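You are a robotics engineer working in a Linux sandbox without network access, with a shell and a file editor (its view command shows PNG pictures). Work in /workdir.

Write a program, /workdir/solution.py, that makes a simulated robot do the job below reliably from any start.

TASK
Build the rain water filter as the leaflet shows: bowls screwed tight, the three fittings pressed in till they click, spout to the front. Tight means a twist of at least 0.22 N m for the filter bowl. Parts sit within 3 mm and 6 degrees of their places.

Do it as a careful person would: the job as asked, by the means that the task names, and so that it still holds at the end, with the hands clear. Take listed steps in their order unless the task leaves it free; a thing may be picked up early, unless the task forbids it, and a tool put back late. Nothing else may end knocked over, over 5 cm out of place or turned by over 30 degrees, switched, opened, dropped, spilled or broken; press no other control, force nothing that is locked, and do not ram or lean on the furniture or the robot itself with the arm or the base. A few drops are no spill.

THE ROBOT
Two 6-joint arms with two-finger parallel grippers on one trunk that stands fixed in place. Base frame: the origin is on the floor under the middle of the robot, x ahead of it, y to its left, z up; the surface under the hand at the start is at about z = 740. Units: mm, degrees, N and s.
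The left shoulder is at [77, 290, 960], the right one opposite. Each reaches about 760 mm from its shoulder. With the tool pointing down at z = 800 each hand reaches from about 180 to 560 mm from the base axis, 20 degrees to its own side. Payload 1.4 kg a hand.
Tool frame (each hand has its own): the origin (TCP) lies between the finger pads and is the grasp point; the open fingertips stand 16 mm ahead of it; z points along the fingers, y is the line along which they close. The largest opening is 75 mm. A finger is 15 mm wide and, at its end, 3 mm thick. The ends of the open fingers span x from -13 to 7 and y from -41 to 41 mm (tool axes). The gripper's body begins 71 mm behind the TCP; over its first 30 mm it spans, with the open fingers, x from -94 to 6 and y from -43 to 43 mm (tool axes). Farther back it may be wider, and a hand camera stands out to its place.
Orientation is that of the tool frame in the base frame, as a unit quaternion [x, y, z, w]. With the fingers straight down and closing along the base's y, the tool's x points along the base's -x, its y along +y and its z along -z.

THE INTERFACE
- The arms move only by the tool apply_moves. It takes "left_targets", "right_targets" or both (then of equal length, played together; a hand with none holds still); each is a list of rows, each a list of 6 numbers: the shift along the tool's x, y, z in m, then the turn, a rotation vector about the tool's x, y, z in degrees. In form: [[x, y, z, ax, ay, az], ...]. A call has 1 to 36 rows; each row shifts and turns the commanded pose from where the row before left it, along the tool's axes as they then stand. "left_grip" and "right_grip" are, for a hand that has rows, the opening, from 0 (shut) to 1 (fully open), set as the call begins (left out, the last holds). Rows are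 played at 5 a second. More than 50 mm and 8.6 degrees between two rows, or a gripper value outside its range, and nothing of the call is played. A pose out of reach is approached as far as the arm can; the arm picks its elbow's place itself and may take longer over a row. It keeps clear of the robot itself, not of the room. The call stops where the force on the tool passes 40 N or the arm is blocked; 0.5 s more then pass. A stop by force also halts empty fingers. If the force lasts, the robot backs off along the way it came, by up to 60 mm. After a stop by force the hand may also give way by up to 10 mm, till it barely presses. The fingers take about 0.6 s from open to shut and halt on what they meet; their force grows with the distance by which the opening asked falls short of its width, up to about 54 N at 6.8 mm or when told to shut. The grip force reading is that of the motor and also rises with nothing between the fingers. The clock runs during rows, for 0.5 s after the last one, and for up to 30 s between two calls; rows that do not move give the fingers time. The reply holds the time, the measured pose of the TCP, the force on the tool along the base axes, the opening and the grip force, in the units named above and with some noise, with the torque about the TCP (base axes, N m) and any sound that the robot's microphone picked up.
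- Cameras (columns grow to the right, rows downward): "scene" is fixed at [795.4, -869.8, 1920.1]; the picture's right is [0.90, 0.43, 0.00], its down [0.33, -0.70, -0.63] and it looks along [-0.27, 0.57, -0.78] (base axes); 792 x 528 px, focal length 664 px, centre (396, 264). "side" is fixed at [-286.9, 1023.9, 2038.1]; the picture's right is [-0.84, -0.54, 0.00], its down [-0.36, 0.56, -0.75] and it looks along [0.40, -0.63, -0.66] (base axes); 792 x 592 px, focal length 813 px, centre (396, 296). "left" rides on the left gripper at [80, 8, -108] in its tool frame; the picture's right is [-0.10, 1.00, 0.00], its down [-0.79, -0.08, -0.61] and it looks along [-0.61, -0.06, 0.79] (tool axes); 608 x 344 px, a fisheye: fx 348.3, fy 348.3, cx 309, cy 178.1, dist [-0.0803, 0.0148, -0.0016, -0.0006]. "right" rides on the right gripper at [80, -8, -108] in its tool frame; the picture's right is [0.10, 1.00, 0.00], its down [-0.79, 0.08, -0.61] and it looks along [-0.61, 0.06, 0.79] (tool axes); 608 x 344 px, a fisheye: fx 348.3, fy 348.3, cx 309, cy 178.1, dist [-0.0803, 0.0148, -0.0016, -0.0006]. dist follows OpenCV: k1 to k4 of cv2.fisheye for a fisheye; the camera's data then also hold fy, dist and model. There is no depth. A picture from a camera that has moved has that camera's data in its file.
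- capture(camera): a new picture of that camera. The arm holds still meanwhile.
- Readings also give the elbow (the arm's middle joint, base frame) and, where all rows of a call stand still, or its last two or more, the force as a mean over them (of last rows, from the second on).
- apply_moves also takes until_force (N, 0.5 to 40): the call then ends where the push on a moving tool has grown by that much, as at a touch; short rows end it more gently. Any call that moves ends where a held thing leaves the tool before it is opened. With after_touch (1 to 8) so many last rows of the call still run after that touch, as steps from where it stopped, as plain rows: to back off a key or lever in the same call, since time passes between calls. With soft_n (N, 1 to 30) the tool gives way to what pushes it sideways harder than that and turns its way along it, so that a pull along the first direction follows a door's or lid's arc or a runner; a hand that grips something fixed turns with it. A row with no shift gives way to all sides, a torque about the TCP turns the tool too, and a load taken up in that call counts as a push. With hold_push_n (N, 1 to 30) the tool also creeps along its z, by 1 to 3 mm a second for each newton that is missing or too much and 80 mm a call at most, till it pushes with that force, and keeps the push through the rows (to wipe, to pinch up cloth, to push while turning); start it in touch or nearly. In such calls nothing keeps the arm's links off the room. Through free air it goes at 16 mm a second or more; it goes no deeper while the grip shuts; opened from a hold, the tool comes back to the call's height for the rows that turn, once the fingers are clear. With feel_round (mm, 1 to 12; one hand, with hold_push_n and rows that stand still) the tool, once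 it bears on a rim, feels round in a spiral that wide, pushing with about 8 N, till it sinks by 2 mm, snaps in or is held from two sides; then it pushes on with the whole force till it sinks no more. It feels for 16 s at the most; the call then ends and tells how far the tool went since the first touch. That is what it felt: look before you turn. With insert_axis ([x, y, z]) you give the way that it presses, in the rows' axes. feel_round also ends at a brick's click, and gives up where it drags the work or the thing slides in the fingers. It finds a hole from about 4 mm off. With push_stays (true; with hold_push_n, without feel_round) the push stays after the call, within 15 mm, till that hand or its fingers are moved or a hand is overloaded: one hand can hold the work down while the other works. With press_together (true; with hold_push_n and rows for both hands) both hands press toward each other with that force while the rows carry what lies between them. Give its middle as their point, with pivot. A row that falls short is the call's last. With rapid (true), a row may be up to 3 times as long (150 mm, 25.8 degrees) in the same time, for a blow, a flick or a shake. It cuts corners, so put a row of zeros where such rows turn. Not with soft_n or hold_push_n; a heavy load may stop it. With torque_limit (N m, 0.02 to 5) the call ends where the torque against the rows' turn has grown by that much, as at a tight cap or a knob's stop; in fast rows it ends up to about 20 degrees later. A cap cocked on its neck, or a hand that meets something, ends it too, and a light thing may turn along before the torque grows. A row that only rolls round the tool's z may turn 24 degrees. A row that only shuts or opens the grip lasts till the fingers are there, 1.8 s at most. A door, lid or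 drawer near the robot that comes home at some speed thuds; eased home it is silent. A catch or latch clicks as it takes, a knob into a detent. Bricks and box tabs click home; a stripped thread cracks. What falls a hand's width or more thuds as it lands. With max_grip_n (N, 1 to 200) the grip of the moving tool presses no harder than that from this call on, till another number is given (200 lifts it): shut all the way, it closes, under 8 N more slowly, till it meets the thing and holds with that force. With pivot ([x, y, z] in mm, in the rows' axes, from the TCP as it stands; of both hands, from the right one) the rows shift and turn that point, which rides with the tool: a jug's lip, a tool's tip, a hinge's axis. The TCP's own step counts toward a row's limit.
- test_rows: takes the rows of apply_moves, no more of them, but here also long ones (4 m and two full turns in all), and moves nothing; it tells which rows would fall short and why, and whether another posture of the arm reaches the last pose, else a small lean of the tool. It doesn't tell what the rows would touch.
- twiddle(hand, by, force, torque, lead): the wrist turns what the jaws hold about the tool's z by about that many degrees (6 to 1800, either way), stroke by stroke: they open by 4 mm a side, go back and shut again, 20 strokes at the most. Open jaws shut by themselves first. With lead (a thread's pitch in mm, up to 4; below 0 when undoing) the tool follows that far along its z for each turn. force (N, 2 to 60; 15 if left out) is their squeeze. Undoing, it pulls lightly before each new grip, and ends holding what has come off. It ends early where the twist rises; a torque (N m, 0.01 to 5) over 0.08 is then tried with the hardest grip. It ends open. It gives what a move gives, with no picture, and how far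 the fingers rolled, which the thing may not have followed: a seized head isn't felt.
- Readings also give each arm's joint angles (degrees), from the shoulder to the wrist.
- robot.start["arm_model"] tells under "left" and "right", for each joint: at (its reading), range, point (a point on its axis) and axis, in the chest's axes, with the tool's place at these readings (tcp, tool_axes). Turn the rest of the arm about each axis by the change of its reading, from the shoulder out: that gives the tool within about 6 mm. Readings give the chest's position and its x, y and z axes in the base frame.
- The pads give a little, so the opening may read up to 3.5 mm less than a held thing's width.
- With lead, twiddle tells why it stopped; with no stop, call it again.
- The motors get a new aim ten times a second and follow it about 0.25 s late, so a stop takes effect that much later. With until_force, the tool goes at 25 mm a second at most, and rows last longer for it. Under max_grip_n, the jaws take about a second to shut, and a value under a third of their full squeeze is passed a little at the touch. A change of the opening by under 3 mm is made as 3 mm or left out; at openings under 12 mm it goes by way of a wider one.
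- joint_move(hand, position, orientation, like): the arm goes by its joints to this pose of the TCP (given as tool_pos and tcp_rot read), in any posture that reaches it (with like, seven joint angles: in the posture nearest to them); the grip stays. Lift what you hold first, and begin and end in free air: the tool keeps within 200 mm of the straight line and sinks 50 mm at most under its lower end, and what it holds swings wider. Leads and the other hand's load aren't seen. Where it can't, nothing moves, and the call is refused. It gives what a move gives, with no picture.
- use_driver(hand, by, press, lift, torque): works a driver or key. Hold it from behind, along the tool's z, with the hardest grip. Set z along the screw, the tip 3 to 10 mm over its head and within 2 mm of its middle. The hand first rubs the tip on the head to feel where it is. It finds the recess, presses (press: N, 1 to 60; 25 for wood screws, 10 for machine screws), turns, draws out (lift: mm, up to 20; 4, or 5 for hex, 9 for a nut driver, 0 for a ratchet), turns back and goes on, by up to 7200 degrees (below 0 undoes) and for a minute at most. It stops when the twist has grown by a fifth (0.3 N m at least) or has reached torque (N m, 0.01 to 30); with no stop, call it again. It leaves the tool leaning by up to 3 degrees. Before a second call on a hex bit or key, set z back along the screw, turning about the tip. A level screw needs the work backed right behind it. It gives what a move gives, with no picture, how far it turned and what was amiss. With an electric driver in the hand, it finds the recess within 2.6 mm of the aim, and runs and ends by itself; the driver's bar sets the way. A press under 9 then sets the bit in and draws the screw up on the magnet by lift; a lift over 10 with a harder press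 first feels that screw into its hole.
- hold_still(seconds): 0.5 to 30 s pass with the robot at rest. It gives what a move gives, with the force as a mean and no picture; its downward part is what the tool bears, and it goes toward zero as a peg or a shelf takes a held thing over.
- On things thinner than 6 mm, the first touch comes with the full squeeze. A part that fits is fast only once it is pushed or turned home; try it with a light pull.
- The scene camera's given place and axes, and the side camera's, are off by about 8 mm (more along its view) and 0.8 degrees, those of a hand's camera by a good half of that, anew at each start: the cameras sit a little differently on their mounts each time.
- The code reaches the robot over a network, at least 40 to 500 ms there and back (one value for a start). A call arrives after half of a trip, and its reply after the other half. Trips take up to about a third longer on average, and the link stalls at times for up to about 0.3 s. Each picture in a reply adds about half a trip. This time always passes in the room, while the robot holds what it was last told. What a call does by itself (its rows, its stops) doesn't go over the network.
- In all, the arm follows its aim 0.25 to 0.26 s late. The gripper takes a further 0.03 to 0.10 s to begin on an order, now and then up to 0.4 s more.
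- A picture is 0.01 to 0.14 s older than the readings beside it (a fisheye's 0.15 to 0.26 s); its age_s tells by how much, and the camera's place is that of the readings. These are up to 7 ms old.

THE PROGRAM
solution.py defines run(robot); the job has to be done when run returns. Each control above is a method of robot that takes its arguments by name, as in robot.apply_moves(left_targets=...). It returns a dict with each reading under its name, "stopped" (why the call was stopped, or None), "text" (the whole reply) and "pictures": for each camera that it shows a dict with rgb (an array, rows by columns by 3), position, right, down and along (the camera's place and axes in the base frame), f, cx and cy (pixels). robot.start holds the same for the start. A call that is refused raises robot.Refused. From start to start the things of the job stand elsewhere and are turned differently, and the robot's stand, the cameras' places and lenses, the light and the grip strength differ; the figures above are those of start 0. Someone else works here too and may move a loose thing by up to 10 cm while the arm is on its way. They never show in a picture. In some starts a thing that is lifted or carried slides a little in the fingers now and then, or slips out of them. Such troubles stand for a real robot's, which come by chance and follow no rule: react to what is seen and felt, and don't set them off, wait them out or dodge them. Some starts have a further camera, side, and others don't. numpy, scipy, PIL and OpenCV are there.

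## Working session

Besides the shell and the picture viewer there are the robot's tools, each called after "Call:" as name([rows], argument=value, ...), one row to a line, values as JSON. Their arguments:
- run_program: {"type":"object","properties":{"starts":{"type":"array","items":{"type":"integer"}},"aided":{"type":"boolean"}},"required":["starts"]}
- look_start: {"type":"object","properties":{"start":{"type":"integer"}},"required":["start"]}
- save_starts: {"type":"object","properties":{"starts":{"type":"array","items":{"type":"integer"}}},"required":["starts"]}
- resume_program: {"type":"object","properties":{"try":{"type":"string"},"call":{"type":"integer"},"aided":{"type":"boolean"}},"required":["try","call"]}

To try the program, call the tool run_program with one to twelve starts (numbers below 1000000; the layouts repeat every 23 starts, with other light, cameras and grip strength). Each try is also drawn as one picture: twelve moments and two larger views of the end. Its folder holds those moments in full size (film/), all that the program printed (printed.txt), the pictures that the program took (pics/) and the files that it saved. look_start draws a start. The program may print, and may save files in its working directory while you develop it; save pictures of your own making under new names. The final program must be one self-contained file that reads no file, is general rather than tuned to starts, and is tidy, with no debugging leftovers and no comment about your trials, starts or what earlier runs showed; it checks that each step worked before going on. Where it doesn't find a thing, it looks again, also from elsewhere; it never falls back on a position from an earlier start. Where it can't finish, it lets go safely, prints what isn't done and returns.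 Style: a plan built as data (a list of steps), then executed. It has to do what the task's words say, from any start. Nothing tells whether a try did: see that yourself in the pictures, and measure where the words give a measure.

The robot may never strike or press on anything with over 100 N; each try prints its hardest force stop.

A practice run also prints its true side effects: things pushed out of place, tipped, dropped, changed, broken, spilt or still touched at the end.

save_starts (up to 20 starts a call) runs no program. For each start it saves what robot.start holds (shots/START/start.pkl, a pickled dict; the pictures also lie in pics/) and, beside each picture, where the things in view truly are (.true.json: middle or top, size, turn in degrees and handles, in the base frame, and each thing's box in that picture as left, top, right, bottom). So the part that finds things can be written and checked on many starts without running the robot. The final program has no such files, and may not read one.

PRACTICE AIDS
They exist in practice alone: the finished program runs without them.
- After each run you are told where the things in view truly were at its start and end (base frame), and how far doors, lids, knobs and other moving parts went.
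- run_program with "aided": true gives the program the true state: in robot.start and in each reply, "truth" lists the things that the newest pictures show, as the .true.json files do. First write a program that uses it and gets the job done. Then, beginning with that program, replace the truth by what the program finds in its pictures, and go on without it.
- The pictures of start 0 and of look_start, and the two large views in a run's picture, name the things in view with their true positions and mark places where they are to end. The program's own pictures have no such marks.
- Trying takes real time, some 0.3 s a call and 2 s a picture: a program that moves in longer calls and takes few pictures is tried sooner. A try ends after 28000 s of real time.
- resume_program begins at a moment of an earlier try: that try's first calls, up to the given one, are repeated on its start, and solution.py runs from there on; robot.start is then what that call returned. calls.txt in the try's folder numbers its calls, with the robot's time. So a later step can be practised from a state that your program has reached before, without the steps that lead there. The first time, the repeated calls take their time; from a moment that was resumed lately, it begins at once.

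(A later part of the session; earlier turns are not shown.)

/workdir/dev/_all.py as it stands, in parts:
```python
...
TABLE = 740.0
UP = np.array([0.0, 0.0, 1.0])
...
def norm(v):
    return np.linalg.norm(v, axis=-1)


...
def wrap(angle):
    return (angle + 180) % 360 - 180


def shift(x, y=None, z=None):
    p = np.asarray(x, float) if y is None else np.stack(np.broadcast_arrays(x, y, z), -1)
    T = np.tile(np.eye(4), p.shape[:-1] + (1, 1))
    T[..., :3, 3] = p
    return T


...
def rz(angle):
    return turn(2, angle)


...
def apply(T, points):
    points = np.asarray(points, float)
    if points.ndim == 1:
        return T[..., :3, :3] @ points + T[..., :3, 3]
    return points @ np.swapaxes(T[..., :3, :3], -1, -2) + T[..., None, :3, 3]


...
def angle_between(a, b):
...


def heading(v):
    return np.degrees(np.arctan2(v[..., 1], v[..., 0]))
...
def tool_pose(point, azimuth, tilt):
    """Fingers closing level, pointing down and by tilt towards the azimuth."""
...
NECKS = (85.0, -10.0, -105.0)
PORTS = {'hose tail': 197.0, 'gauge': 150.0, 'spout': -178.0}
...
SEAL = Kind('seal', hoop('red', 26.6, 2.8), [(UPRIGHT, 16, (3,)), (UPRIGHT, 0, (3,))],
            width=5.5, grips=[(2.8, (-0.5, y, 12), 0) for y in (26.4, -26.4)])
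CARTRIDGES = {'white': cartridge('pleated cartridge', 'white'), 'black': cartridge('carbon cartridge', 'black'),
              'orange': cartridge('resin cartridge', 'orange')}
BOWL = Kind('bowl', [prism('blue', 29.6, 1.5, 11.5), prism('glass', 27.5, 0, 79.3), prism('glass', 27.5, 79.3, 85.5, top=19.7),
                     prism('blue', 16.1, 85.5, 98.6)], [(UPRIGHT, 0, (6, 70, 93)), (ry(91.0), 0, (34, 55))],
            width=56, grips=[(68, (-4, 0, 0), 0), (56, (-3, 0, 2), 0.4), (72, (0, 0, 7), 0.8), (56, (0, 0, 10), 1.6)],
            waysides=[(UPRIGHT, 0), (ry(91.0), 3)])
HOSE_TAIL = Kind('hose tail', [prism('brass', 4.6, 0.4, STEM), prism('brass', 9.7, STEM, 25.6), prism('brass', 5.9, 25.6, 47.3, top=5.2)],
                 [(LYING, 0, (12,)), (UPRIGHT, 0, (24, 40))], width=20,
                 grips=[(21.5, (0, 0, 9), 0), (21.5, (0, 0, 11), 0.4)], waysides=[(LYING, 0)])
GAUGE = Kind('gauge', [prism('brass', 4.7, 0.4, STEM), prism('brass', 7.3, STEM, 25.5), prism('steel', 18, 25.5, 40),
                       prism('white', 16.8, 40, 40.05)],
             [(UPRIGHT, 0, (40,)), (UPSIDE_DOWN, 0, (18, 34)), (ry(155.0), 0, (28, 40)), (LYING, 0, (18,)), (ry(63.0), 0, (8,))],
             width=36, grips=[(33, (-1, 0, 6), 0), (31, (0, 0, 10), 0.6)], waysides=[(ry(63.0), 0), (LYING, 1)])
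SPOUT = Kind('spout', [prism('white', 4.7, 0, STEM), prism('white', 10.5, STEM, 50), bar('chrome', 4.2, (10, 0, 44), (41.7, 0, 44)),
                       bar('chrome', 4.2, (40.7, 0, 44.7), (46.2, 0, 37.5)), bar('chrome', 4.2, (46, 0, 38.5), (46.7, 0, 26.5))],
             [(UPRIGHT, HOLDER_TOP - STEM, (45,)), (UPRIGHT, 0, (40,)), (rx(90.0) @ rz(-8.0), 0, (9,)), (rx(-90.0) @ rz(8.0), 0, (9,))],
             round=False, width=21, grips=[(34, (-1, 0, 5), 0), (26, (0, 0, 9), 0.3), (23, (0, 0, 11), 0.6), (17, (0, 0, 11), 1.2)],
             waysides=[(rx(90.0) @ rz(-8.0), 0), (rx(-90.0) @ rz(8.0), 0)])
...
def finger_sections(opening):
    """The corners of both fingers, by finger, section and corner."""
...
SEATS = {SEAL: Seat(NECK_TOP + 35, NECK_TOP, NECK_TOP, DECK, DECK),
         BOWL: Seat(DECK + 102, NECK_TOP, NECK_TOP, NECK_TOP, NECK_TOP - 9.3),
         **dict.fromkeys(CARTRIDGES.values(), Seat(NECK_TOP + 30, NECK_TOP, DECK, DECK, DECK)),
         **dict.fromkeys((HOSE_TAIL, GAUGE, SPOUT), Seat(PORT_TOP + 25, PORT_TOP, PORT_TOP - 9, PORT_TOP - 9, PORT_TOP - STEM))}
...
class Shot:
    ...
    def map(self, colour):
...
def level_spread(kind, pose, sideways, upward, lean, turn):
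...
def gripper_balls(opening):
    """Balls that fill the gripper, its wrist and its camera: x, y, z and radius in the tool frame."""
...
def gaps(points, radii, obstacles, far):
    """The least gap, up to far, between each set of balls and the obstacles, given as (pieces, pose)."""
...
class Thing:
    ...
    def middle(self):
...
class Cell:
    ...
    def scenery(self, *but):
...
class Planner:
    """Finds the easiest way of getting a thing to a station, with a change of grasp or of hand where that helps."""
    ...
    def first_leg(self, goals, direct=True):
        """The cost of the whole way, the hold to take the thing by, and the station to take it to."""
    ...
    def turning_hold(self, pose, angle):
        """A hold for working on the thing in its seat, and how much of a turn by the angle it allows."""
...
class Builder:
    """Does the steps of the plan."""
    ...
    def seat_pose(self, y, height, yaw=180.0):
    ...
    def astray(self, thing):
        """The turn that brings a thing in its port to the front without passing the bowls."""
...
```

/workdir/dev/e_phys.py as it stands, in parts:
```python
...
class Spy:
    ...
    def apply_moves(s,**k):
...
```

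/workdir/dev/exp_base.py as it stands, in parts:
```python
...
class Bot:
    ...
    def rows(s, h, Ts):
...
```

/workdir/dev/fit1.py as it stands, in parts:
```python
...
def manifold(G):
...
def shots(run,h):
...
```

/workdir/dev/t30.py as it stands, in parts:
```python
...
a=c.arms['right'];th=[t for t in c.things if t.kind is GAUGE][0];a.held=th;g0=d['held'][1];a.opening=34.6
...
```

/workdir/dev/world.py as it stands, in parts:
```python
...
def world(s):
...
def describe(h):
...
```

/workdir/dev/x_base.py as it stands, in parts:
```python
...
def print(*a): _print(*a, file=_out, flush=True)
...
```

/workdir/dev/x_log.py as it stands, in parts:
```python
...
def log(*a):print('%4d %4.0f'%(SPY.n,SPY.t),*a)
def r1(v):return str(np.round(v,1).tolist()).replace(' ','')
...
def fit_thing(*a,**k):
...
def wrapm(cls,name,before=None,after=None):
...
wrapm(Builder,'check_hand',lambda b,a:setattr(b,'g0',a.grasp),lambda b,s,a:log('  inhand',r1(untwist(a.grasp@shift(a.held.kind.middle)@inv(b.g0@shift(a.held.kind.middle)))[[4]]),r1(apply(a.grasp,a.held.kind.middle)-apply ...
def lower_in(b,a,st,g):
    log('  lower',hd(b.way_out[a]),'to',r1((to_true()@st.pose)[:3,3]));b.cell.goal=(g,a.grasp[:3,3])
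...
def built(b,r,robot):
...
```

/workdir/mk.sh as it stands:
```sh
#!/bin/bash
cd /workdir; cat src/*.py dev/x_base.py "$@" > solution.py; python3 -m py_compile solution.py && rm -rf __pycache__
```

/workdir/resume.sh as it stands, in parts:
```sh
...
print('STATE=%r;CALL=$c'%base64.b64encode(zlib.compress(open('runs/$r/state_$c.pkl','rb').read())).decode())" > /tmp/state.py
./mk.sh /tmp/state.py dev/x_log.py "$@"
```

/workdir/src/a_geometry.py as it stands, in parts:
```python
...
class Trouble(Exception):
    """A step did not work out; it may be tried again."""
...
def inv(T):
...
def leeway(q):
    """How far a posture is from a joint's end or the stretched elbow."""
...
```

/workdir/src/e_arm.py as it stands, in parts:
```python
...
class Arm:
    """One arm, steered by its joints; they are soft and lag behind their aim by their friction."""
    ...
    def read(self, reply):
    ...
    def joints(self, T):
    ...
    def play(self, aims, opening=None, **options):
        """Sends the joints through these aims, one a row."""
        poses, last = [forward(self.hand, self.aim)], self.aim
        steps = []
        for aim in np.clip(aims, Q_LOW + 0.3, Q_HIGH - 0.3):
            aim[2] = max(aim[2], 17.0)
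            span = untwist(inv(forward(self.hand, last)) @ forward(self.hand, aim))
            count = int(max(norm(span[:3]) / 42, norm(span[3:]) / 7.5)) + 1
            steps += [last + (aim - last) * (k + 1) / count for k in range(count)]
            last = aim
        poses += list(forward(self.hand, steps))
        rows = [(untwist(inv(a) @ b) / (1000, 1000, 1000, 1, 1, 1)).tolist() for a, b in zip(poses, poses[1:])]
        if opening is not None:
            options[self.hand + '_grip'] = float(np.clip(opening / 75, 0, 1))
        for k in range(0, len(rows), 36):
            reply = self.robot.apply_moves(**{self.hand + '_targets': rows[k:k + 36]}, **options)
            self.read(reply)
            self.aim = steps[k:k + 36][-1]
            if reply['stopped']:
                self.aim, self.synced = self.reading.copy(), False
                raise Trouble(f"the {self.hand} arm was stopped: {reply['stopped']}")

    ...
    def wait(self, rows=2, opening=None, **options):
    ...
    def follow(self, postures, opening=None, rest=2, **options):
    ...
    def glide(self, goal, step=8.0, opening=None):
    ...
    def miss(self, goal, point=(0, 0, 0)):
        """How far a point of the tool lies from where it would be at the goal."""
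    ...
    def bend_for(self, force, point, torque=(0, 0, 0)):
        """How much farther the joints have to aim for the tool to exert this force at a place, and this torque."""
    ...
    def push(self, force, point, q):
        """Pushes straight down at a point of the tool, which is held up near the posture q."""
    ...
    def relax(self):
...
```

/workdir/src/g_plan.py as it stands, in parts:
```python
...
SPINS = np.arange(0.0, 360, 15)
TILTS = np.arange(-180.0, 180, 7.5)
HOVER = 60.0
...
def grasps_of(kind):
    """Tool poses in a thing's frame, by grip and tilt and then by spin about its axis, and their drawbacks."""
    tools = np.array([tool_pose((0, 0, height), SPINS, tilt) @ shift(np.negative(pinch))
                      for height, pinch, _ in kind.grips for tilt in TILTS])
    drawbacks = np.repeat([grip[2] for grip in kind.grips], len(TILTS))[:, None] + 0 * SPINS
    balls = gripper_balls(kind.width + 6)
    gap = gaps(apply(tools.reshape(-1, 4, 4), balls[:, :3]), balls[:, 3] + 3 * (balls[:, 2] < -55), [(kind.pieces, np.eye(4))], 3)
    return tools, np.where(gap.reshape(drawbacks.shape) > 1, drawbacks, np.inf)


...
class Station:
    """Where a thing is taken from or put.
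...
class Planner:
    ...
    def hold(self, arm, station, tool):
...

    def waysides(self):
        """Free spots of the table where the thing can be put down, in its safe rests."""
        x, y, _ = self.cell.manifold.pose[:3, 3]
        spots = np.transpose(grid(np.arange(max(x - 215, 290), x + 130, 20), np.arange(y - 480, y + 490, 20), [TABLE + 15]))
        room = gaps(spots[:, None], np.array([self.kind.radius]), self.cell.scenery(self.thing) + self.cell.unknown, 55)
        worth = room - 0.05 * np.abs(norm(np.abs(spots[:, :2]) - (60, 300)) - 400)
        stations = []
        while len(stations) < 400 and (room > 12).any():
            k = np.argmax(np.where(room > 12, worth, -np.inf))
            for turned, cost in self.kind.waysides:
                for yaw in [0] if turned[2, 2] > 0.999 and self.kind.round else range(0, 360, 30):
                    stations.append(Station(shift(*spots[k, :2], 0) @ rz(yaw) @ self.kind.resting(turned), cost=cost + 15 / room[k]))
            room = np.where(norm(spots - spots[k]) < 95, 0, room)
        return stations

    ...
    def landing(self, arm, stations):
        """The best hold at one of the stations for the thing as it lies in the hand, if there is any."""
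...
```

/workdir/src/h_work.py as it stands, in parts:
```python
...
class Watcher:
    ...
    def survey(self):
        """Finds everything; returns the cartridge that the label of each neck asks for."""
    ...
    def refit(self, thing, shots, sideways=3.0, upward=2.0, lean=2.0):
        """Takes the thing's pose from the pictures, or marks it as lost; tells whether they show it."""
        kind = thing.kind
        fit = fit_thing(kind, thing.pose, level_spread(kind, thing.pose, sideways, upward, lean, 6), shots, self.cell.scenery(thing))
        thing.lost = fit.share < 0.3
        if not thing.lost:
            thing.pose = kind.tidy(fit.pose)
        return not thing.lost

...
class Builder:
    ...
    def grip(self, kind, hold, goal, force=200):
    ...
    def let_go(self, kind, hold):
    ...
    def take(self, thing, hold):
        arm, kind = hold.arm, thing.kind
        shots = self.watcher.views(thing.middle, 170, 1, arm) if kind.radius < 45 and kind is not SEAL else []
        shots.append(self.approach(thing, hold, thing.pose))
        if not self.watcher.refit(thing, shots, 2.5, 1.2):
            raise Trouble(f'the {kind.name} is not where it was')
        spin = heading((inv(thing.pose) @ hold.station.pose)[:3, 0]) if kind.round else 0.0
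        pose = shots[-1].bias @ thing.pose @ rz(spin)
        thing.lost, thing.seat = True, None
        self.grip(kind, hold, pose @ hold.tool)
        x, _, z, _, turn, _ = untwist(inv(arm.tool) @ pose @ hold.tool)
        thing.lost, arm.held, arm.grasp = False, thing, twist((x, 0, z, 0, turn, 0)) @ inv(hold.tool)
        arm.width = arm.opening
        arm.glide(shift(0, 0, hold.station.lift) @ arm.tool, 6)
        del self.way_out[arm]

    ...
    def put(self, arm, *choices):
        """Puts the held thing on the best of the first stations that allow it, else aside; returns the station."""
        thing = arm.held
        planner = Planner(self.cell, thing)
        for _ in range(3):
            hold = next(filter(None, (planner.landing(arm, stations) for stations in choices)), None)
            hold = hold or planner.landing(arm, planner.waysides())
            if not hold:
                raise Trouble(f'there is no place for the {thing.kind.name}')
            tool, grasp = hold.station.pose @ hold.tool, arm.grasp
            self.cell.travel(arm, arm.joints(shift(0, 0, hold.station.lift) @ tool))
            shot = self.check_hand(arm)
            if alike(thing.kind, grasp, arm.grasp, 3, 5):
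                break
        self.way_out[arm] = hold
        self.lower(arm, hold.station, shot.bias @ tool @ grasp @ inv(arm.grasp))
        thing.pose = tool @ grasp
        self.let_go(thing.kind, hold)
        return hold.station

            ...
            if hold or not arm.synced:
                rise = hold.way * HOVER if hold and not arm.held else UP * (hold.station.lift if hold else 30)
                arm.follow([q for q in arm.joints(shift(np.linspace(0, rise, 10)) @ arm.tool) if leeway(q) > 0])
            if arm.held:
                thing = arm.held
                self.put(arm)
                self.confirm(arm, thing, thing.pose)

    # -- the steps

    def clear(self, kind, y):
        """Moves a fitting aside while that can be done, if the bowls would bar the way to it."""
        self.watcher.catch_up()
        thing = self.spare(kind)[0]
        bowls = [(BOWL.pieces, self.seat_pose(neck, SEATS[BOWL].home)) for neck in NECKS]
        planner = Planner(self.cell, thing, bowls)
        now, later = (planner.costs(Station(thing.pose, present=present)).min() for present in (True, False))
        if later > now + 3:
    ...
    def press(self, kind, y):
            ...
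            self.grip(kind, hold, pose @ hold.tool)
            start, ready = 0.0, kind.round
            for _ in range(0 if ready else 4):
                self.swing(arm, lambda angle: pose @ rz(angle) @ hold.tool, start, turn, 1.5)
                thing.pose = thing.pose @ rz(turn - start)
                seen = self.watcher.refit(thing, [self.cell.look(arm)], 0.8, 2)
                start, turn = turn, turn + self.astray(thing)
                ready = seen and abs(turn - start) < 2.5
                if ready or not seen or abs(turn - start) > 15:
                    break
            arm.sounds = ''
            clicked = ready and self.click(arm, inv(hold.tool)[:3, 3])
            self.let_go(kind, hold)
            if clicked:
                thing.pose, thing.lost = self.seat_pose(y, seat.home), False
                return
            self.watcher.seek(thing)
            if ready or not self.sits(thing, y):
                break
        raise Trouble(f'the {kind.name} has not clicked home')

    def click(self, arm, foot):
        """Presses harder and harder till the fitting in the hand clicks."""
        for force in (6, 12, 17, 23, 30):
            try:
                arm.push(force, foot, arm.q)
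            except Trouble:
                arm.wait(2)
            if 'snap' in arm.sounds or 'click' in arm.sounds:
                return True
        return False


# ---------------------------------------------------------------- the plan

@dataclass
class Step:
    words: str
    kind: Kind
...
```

View /workdir/v/a.png

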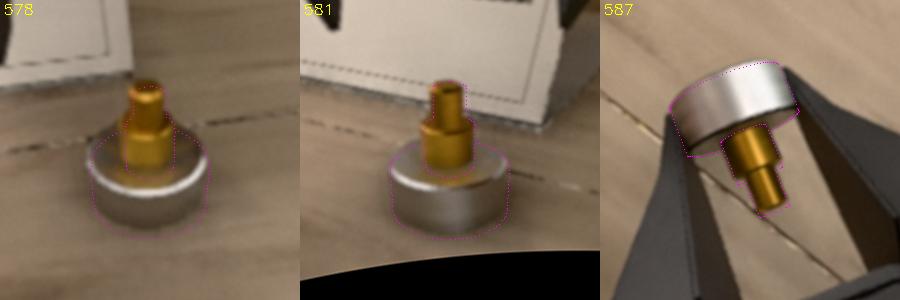

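```bash
cd /workdir; cat src/a_geometry.py | sed -n 1,110p; sed -n 1,155p src/dz_search.py | grep -n -A32 "^def level_spread\|^class Fit\|^def fit_thing" | head -75
```

```text
"""Builds the rain water filter: seals, cartridges, bowls, then the three fittings.

Lengths are in mm and angles in degrees. A pose is a 4 x 4 matrix; most helpers also take stacks of them.
"""
import functools
import itertools
import math
from dataclasses import dataclass

import cv2
import numpy as np
from scipy.spatial import ConvexHull
from scipy.spatial.transform import Rotation

TABLE = 740.0
UP = np.array([0.0, 0.0, 1.0])


class Trouble(Exception):
    """A step did not work out; it may be tried again."""


# ---------------------------------------------------------------- geometry

def norm(v):
    return np.linalg.norm(v, axis=-1)


def unit(v):
    return np.asarray(v, float) / (norm(v)[..., None] + 1e-12)


def wrap(angle):
    return (angle + 180) % 360 - 180


def shift(x, y=None, z=None):
    p = np.asarray(x, float) if y is None else np.stack(np.broadcast_arrays(x, y, z), -1)
    T = np.tile(np.eye(4), p.shape[:-1] + (1, 1))
    T[..., :3, 3] = p
    return T


def turn(axis, angle):
    a = np.radians(angle)
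    i, j = (axis + 1) % 3, (axis + 2) % 3
    T = np.tile(np.eye(4), a.shape + (1, 1))
    T[..., i, i] = T[..., j, j] = np.cos(a)
    T[..., j, i] = np.sin(a)
    T[..., i, j] = -np.sin(a)
    return T


def rx(angle):
    return turn(0, angle)


def ry(angle):
    return turn(1, angle)


def rz(angle):
    return turn(2, angle)


def inv(T):
    out = np.array(T, float)
    out[..., :3, :3] = np.swapaxes(T[..., :3, :3], -1, -2)
    out[..., :3, 3] = -np.einsum('...ij,...j->...i', out[..., :3, :3], T[..., :3, 3])
    return out


def apply(T, points):
    points = np.asarray(points, float)
    if points.ndim == 1:
        return T[..., :3, :3] @ points + T[..., :3, 3]
    return points @ np.swapaxes(T[..., :3, :3], -1, -2) + T[..., None, :3, 3]


def twist(x):
    """The pose for a shift and a rotation vector."""
    T = np.eye(4)
    T[:3, :3] = cv2.Rodrigues(np.radians(np.asarray(x[3:6], float)))[0]
    T[:3, 3] = x[:3]
    return T


def untwist(T):
    return np.r_[T[:3, 3], Rotation.from_matrix(T[:3, :3]).as_rotvec(degrees=True)]


def blend(A, B, share):
    return A @ twist(untwist(inv(A) @ B) * share)


def angle_between(a, b):
    return np.degrees(np.arccos(np.clip(np.sum(unit(a) * unit(b), -1), -1, 1)))


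def heading(v):
    return np.degrees(np.arctan2(v[..., 1], v[..., 0]))


def frame(origin, z, x=(1.0, 0.0, 0.0)):
    """The pose at origin with this z axis and its x axis as near to x as can be."""
    z = unit(z)
    y = np.cross(z, x)
    y = unit(y if norm(y) > 1e-6 else np.cross(z, (0.0, 0.6, 0.8)))
    T = shift(origin)
    T[:3, :3] = np.c_[np.cross(y, z), y, z]
118:def level_spread(kind, pose, sideways, upward, lean, turn):
119-    return spread_about(pose, shift(apply(pose, kind.middle)), sideways, sideways, upward, lean, lean, turn)
120-
121-
122-@dataclass
123:class Fit:
124-    pose: np.ndarray
125-    spread: np.ndarray
126-    agreeing: int
127-    expected: int
128-
129-    @property
130-    def share(self):
131-        return self.agreeing / (self.expected + 8)
132-
133-
134:def fit_thing(kind, pose, spread, shots, scenery, radii=(7, 4, 2.5, 2.5), slack=0.9):
135-    """Fits a thing's borders to those in the pictures, from a pose whose errors have this covariance."""
136-    def view(shot):
137-        camera = inv(shot.pose)
138-        others = [(pieces, camera @ T) for pieces, T in scenery]
139-        scale = shot.lens.focal[0] / norm(apply(camera @ pose, kind.middle))
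140-        return (lambda P: (camera @ P, camera @ P),
141-                lambda T, radius: shot.match(kind.pieces, T, max(2.5, radius * min(scale, 2.5)), others, slack=slack * scale))
142-    best, H, _, agreeing, expected = align([view(shot) for shot in shots], pose, spread, radii)
143-    return Fit(best, np.linalg.inv(H + np.linalg.inv(spread)), agreeing, expected)
144-
145-
146-def best_views(kind, pose, shots, count=4):
147-    """The pictures that show a thing largest, from different sides."""
148-    points, middle = apply(pose, kind.skin[::4]), apply(pose, kind.middle)
149-    eyes = np.array([shot.pose[:3, 3] for shot in shots]) - middle
150-    worth = np.array([shot.sees(points).mean() for shot in shots]) ** 2 / norm(eyes)
151-    chosen = []
152-    while len(chosen) < count and worth.max() > 1e-4:
153-        chosen.append(shots[worth.argmax()])
154-        worth = worth * np.clip(angle_between(eyes, eyes[worth.argmax()]) / 30, 0.3, 1) * (worth < worth.max())
155-    return chosen
```

```bash
cd /workdir; python3 - <<'E'
import re
def sub(f,a,b,n=1):
    s=open(f).read();assert s.count(a)>=1,(f,a);open(f,'w').write(s.replace(a,b) if n==0 else s.replace(a,b,n))
g='src/g_plan.py';h='src/h_work.py';e='src/e_arm.py'
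sub(g,'''    balls = gripper_balls(kind.width + 6)
    gap = gaps(apply(tools.reshape(-1, 4, 4), balls[:, :3]), balls[:, 3] + 3 * (balls[:, 2] < -55), [(kind.pieces, np.eye(4))], 3)
    return tools, np.where(gap.reshape(drawbacks.shape) > 1, drawbacks, np.inf)
''','''    arms = [piece for piece in kind.pieces if kind is SPOUT and piece.colour == 'chrome']
    for pieces, opening, least in [(kind.pieces, kind.width + 6, 1)] + [([piece], kind.width - 2, 3) for piece in arms]:
        balls = gripper_balls(opening)
        points, radii = apply(tools.reshape(-1, 4, 4), balls[:, :3]), balls[:, 3] + 3 * (balls[:, 2] < -55)
        drawbacks[gaps(points, radii, [(pieces, np.eye(4))], 5).reshape(drawbacks.shape) < least] = np.inf
    return tools, drawbacks
''')
sub(g,'''    def waysides(self):
        """Free spots of the table where the thing can be put down, in its safe rests."""
''','''    def makeshifts(self, arm):
        """Places to put down a thing that lies so in the hand that none of its safe rests can be reached."""
        turns = [tool_pose((0, 0, 0), 0.0, tilt) @ arm.grasp for tilt in np.arange(-45, 70, 7.5)]
        leans = np.array([angle_between(turned[:3, 2], UP) for turned, _ in self.kind.waysides])
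        rests = [(turned, np.abs(angle_between(turned[:3, 2], UP) - leans).min() / 4) for turned in turns]
        stations = self.waysides(sorted(rests, key=lambda rest: rest[1])[:5])
        return stations + [Station(shift(0, 0, 7) @ s.pose, cost=s.cost + 4) for s in stations]

    def waysides(self, rests=None):
        """Free spots of the table where the thing can be put down, in its safe rests."""
''')
sub(g,"for turned, cost in self.kind.waysides:\n                for yaw","for turned, cost in rests or self.kind.waysides:\n                for yaw")
sub(h,"hold = hold or planner.landing(arm, planner.waysides())","hold = hold or planner.landing(arm, planner.waysides()) or planner.landing(arm, planner.makeshifts(arm))")
sub(h,'''        fit = fit_thing(kind, thing.pose, level_spread(kind, thing.pose, sideways, upward, lean, 6), shots, self.cell.scenery(thing))
''','''        swivels = (0, 14, -14, 28, -28) if kind is SPOUT and thing.pose[2, 2] > 0.9 else (0,)
        fit = max((fit_thing(kind, pose, level_spread(kind, pose, sideways, upward, lean, 6), shots, self.cell.scenery(thing))
                   for pose in thing.pose @ rz(np.array(swivels, float))), key=lambda fit: fit.share)
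''')
sub(h,"abs(turn - start) > 15:","abs(turn - start) > 20:")
sub(h,'''        self.grip(kind, hold, pose @ hold.tool)
        x, _, z''','''        tips = apply(thing_pose @ hold.tool, finger_sections(kind.width)[:, 0].reshape(-1, 3))
        rise = np.clip(min(TABLE + 1.5, thing.middle[2] - 4.5) - tips[:, 2].min(), 0, 4)
        self.grip(kind, hold, shift(0, 0, rise) @ pose @ hold.tool)
        x, _, z''')
sub(h,"        pose = shots[-1].bias @ thing.pose @ rz(spin)\n","        thing_pose = thing.pose @ rz(spin)\n        pose = shots[-1].bias @ thing_pose\n")
x='dev/x_log.py'
sub(x,"def lower_in(","""_settle=Arm.settle
def settle(a,goal,back,point=(0,0,0),*x,**k):
    M=[];a.miss=lambda g,p=(0,0,0):(M.append(Arm.miss(a,g,p)),M[-1])[1]
    try:_settle(a,goal,back,point,*x,**k)
    finally:del a.miss
    if norm(M[-1])>2.5:log('   settle',r1(M),'F',r1(a.force))
Arm.settle=settle
wrapm(Planner,'makeshifts',lambda p,a:log(' MAKESHIFT'))
def lower_in(""")
sub(x,"MAXT=4","MAXT=5")
E
export OMP_NUM_THREADS=1; cat >> dev/t30.py <<'E'
t=time.time();h=P.landing(a,P.makeshifts(a));print(describe(h),h.station.pose[:3,3],angle_between(h.station.pose[:3,2],UP),time.time()-t)
T,D=grasps_of(SPOUT);print(np.isfinite(D).sum());k=np.nonzero(TILTS==0)[0][0];print([int(s) for s,d in zip(SPINS,D[k]) if np.isfinite(d)])
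E
python3 dev/t30.py | tail -3; cat dev/t21.py | head -30
```

```text
r q[37 54 85] tilt37 roll0 o58 [ 425.15 -457.06  766.71] 103.12631767416072 0.9831368923187256
2548
[0, 165, 180, 195]
exec(open('/workdir/dev/world.py').read())
for s,kind,near in [(1,BOWL,(677,-335)),(2,SPOUT,(262,-349)),(5,SPOUT,(245,-225)),(20,SPOUT,(267,-244)),(19,SPOUT,(244,-435)),(9,GAUGE,(636,2)),(2,HOSE_TAIL,(567,-117)),(21,BOWL,(660,-358))]:
    cell=world(s);t=min([t for t in cell.things if t.kind is kind],key=lambda t:norm(t.pose[:2,3]-near));p=Planner(cell,t);st=Station(t.pose)
    opt=p.costs(st,False);ex=p.costs(st);print(s,kind.name,'opt',np.isfinite(opt).sum((1,2)),opt.min().round(1),'exact',np.isfinite(ex).sum((1,2)),ex.min().round(1))
    for k in np.argsort(opt.ravel())[:40:8]:
        a,*g=np.unravel_index(k,opt.shape)
        if not np.isfinite(opt.ravel()[k]):break
        arm=p.arms[a];T=t.pose@p.tools[tuple(g)];balls=gripper_balls(kind.width+12)
        G={o.kind.name:gaps(apply(T[None],balls[:,:3]),balls[:,3],[(o.pieces,o.pose)],30)[0] for o in cell.standing()};G['platform']=gaps(apply(T[None],balls[:,:3]),balls[:,3],[(cell.PLATFORM,np.eye(4))],30)[0]
        print('    ',describe(p.hold(arm,st,p.tools[tuple(g)])),opt.ravel()[k].round(1),ex.ravel()[k].round(1),{n:round(v) for n,v in G.items() if v<15})
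```

```bash
cd /workdir; export OMP_NUM_THREADS=1; cat dev/t20.py
```

```text
exec(open('/workdir/dev/world.py').read())
def goals_for(kind,M,y):
    at=lambda z,yaw=0.:M@shift(0,y,z)@rz(yaw)
    if kind is SEAL:return [Station(at(NECK_TOP+1.5),30,care=.6)],at(DECK)
    if kind is BOWL:return [Station(at(NECK_TOP),88,care=1)],at(NECK_TOP-9.3)
    if kind is SPOUT:return [Station(at(PORT_TOP-9,180.+d),40,cost=abs(d)/60,care=1) for d in(0,*range(-135,0,15),*range(15,136,15))],at(PORT_TOP-12,180.)
    if kind in(GAUGE,HOSE_TAIL):return [Station(at(PORT_TOP-9),40,care=1)],at(PORT_TOP-12)
    return [Station(at(DECK),45,care=.6)],at(DECK)
for s in map(int,sys.argv[1:]):
    cell=world(s);M=cell.manifold.pose;print('start',s,M[:2,3]);T0=time.time()
    steps=[(SEAL,y) for y in NECKS]+list(zip(CARTRIDGES.values(),NECKS))[::-1]+[(BOWL,y) for y in NECKS]+[(HOSE_TAIL,197),(GAUGE,150),(SPOUT,-178)]
    for t in cell.things:
        if t.kind in(HOSE_TAIL,GAUGE,SPOUT):
            p=Planner(cell,t);now=p.costs(Station(t.pose)).min();cell.unknown=[(BOWL.pieces,M@shift(0,y,NECK_TOP-9.3)) for y in NECKS];later=p.costs(Station(t.pose)).min();cell.unknown=[]
            if later>now+1:print('   early',t.kind.name,now.round(1),later.round(1))
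    for kind,y in steps:
        goals,seat=goals_for(kind,M,y);t0=time.time();best=None
        for t in cell.things:
            if t.kind is kind and not t.done:
                p=Planner(cell,t)
                try:r=p.first_leg(Station(t.pose),goals)
                except Trouble as e:r=(np.inf,None,None)
                if best is None or r[0]<best[0][0]:best=(r,t,p)
        (c,h,to),t,p=best
        if h is None:print('   FAIL',kind.name,y)
        elif c>9+7*(len(p.debug[0])-1):print('  ',kind.name,y,'%.1f'%c,describe(h),[(*np.round(x.pose[:2,3]).astype(int).tolist(),int(angle_between(x.pose[:3,2],UP)),round(float(p.debug[1][x].min()),1)) for x in p.debug[0]],'%.0fs'%(time.time()-t0))
        t.pose=seat;t.done=True
    print('   %.0fs'%(time.time()-T0))
```

```bash
cd /workdir; export OMP_NUM_THREADS=1 OPENBLAS_NUM_THREADS=1; cat > dev/t20.py <<'E'
exec(open('/workdir/dev/world.py').read())
only=os.environ.get('ONLY')
for s in map(int,sys.argv[1:]):
    cell=world(s);b=Builder.__new__(Builder);b.cell=cell;out=[]
    steps=[(SEAL,y) for y in NECKS]+list(zip(CARTRIDGES.values(),NECKS))[::-1]+[(BOWL,y) for y in NECKS]+[(HOSE_TAIL,197),(GAUGE,150),(SPOUT,-178)]
    for kind,y in steps:
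        goals=b.goals(kind,y);T=[t for t in cell.things if t.kind is kind and t.seat is None];t=T[0]
        if not only or kind.name in only:
            c,h,to,t=min([(*Planner(cell,t).first_leg(goals),t) for t in T],key=lambda l:l[0])
            if h is None:out.append('FAIL %s'%kind.name)
            elif c>9 or only:out.append('%s %.1f %s%s'%(kind.name[:5],c,describe(h),'' if to in goals else ' ->way') +(' goal%d'%wrap(heading(to.pose[:3,0])-180) if kind is SPOUT and to in goals else ''))
            if kind is SPOUT and h and to in goals:
                t.pose=to.pose;t.seat=y;w=b.astray(t)
                try:hh,tn=Planner(cell,t).turning_hold(to.pose,w);out.append('turn %d/%d %s'%(tn,w,describe(hh)))
                except Trouble:out.append('NOTURN')
        t.pose=b.seat_pose(y,SEATS[kind].home);t.seat=y
    print(s,'; '.join(out),flush=True)
E
(ONLY=spout python3 dev/t20.py $(seq 0 11) > /tmp/a.txt &  ONLY=spout python3 dev/t20.py $(seq 12 22) > /tmp/b.txt; wait); cat /tmp/a.txt /tmp/b.txt
```

```text
0 spout 5.6 r q[ 29  90 -72] tilt0 roll0 o43 goal-15; turn 15/15 r q[60 90 25] tilt0 roll0 o43
1 spout 5.9 r q[ 35  83 -62] tilt7 roll0 o43 goal-30; turn 30/30 r q[59 92 12] tilt7 roll0 o33
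2 spout 11.0 r q[44 81  3] tilt23 roll6 o43 goal-30; turn 30/30 r q[59 90 45] tilt0 roll0 o43
3 spout 9.2 r q[ -9  69 -54] tilt30 roll-6 o43 goal-30; turn 30/30 r q[59 92 12] tilt7 roll0 o33
4 spout 5.9 r q[ 32  84 -58] tilt7 roll0 o43 goal-30; turn 30/30 r q[59 92 12] tilt7 roll0 o33
5 spout 10.6 r q[29 72 31] tilt23 roll6 o43 goal-15; turn 15/15 r q[63 90 43] tilt0 roll0 o43
6 spout 5.9 r q[ 28  85 -43] tilt7 roll0 o43 goal-30; turn 30/30 r q[61 95 47] tilt7 roll0 o43
7 spout 11.1 r q[64 84 -3] tilt23 roll6 o43 goal-30; turn 30/30 r q[59 90 45] tilt0 roll0 o43
8 spout 8.8 r q[ 57 132 107] tilt45 roll-6 o33 back goal-15; turn 15/15 r q[45 93  9] tilt15 roll0 o33
9 spout 8.6 r q[-17  51 -63] tilt45 roll-6 o33 back goal-15; turn 15/15 r q[45 93  9] tilt15 roll0 o33
10 spout 11.8 r q[ 62  89 -15] tilt23 roll6 o33 goal-45; turn 45/45 r q[62 96 50] tilt7 roll0 o43
11 spout 8.1 r q[57 81 22] tilt22 roll0 o43 goal75; turn -75/-75 r q[ 59  53 -76] tilt37 roll0 o33
12 spout 15.5 r q[ 39  83 -14] tilt7 roll6 o43 ->way
13 spout 5.6 r q[ 32  90 -38] tilt0 roll0 o43 goal-15; turn 15/15 r q[60 90 31] tilt0 roll0 o43
14 spout 6.0 r q[ 33  84 -51] tilt7 roll0 o43 goal-30; turn 30/30 r q[63 96 53] tilt7 roll0 o43
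15 spout 11.0 r q[53 70 39] tilt23 roll6 o43 goal-30; turn 30/30 r q[61 95 47] tilt7 roll0 o43
16 spout 15.9 r q[11 87 29] tilt10 roll7 o43 ->way
17 spout 15.6 r q[ 51  84 -36] tilt7 roll6 o43 ->way
18 spout 13.1 r q[48 66  0] tilt31 roll21 o33 goal-30; turn 15/30 r q[66 96 58] tilt7 roll0 o33
19 spout 15.9 r q[30 98 -5] tilt10 roll-6 o43 ->way
20 spout 15.7 r q[32 96  6] tilt10 roll-6 o43 ->way
21 spout 7.0 r q[ 56 105 -40] tilt22 roll0 o43 goal75; turn -75/-75 r q[ 59  53 -76] tilt37 roll0 o33
22 spout 6.4 r q[ 20  70 -59] tilt22 roll0 o43 goal0; turn 0/0 r q[43 90 -1] tilt22 roll0 o33
```

```bash
cd /workdir; python3 - <<'E'
def sub(f,a,b,n=1):
    s=open(f).read();assert s.count(a)>=1,(f,a);open(f,'w').write(s.replace(a,b) if n==0 else s.replace(a,b,n))
g='src/g_plan.py';h='src/h_work.py';e='src/e_arm.py'
sub(h,'''            arm.sounds = ''
            clicked = ready and self.click(arm, inv(hold.tool)[:3, 3])
            self.let_go(kind, hold)
            if clicked:
''','''            clicked = ready and self.click(arm, inv(hold.tool)[:3, 3])
            self.let_go(kind, hold)
            if clicked:
''')
s=open(h).read();i=s.index('    def click(');j=s.index('# ---------------------------------------------------------------- the plan')
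s=s[:i]+'''    def click(self, arm, foot):
        """Presses harder and harder till the fitting in the hand clicks; if no click is heard, tries it with a pull."""
        arm.sounds, start = '', arm.tool
        for force in (6, 12, 17, 23, 30, 30):
            with contextlib.suppress(Trouble):
                arm.push(force, foot, arm.q)
            if 'snap' in arm.sounds or 'click' in arm.sounds:
                return True
        arm.relax()
        arm.glide(shift(0, 0, 4) @ start, 2)
        arm.play([arm.aim + arm.bend_for(2 * UP, apply(arm.tool, foot))] * 3)
        rise = arm.miss(start, foot)[2]
        arm.glide(start, 2)
        return rise < 4


'''+s[j:]
i=s.index('@dataclass\nclass Step')
s=s[:i]+'''@dataclass
class Step:
    words: str
    kind: Kind
    y: float
    actions: tuple
    needed: bool = True


def make_plan(cell, labels):
    """The leaflet's stages in their order; within a stage the steps' order is free."""
    def necks(*kinds):
        side = np.mean([apply(inv(cell.manifold.pose), t.middle)[1] for t in cell.things if t.kind in kinds])
        return sorted(NECKS, key=lambda y: -abs(y - side))

    fittings = [(kind, PORTS[kind.name]) for kind in (HOSE_TAIL, GAUGE, SPOUT)]
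    return [[Step(f'the {kind.name} laid within reach', kind, y, ('clear',), False) for kind, y in fittings],
            [Step(f'the seal on neck {NECKS.index(y) + 1}', SEAL, y, ('place',)) for y in necks(SEAL)],
            [Step(f'the {labels[y].name} in its neck', labels[y], y, ('place',)) for y in necks(*labels.values())],
            [Step(f'the bowl screwed on neck {NECKS.index(y) + 1}', BOWL, y, ('place', 'screw')) for y in necks(BOWL)],
            [Step(f'the {kind.name} pressed in', kind, y, ('place', 'press')) for kind, y in fittings]]


def attempt(action, *arguments):
    """Tells whether the action went through."""
    try:
        action(*arguments)
    except (Trouble, ArithmeticError, LookupError, ValueError) as trouble:
        print(f'Trouble: {trouble}.')
        return False
    return True


def execute(builder, plan):
    """Does the plan's stages as far as that goes; returns the steps that are left."""
    for k, stage in enumerate(plan):
        waiting = list(stage)
        for step in [step for _ in range(2) for step in stage for _ in range(3)]:
            if step in waiting:
                if all(attempt(getattr(builder, action), step.kind, step.y) for action in step.actions):
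                    waiting.remove(step)
                elif not any(attempt(builder.recover) for _ in range(3)):
                    return [step for step in sum(plan[k + 1:], waiting) if step.needed]
        if any(step.needed for step in waiting):
            return sum(plan[k + 1:], waiting)
    return []


def build(builder):
    left = execute(builder, make_plan(builder.cell, builder.watcher.survey()))
    print('Not done: ' + '; '.join(step.words for step in left) + '.' if left else 'The filter is built.')


def run(robot):
    builder = Builder(robot)
    if not attempt(build, builder):
        print('Not done: the whole filter.')
    for arm in builder.cell.arms.values():
        if arm.held:
            attempt(builder.abandon, arm)
        attempt(builder.cell.park, arm)
'''
s=s.replace('''    # -- the steps
''','''    def abandon(self, arm):
        """Lowers the held thing straight down till it touches something, and lets go there."""
        with contextlib.suppress(Trouble):
            drops = np.arange(0, apply(arm.tool @ arm.grasp, arm.held.kind.corners)[:, 2].min() - TABLE + 4, 4)
            arm.follow([q for q in arm.joints(shift(0, 0, -drops) @ arm.tool) if leeway(q) > 0], until_force=8)
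        arm.wait(4, arm.held.kind.width + 15)
        arm.held = None
        arm.glide(shift(0, 0, HOVER) @ arm.tool, 6)

    # -- the steps
''')
open(h,'w').write(s)
sub('src/a_geometry.py','import functools','import contextlib\nimport functools')
sub(e,'''            reply = self.robot.apply_moves(**{self.hand + '_targets': rows[k:k + 36]}, **options)
''','''            try:
                reply = self.robot.apply_moves(**{self.hand + '_targets': rows[k:k + 36]}, **options)
            except self.robot.Refused as refusal:
                raise Trouble(f'a move was refused: {refusal}') from refusal
''')
E
./mk.sh dev/x_log.py; cat > dev/brief.sh <<'E'
#!/bin/bash
# brief.sh RUNPREFIX
for d in $(ls -d /workdir/runs/$1_* | sort -t t -k3 -n); do echo "--- $(basename $d)"; grep -E "Trouble|SEEK|STOP|found|END|Not done|MAKESHIFT|Error|Abort|settle|heard: [^s]" $d/out.txt | grep -v "^Trouble: the .* arm was stopped" | sed 's/; the commanded pose is now the measured one//' | cut -c1-170 | head -${2:-24}; done
E
chmod +x dev/brief.sh
```

```text
(no output)
```

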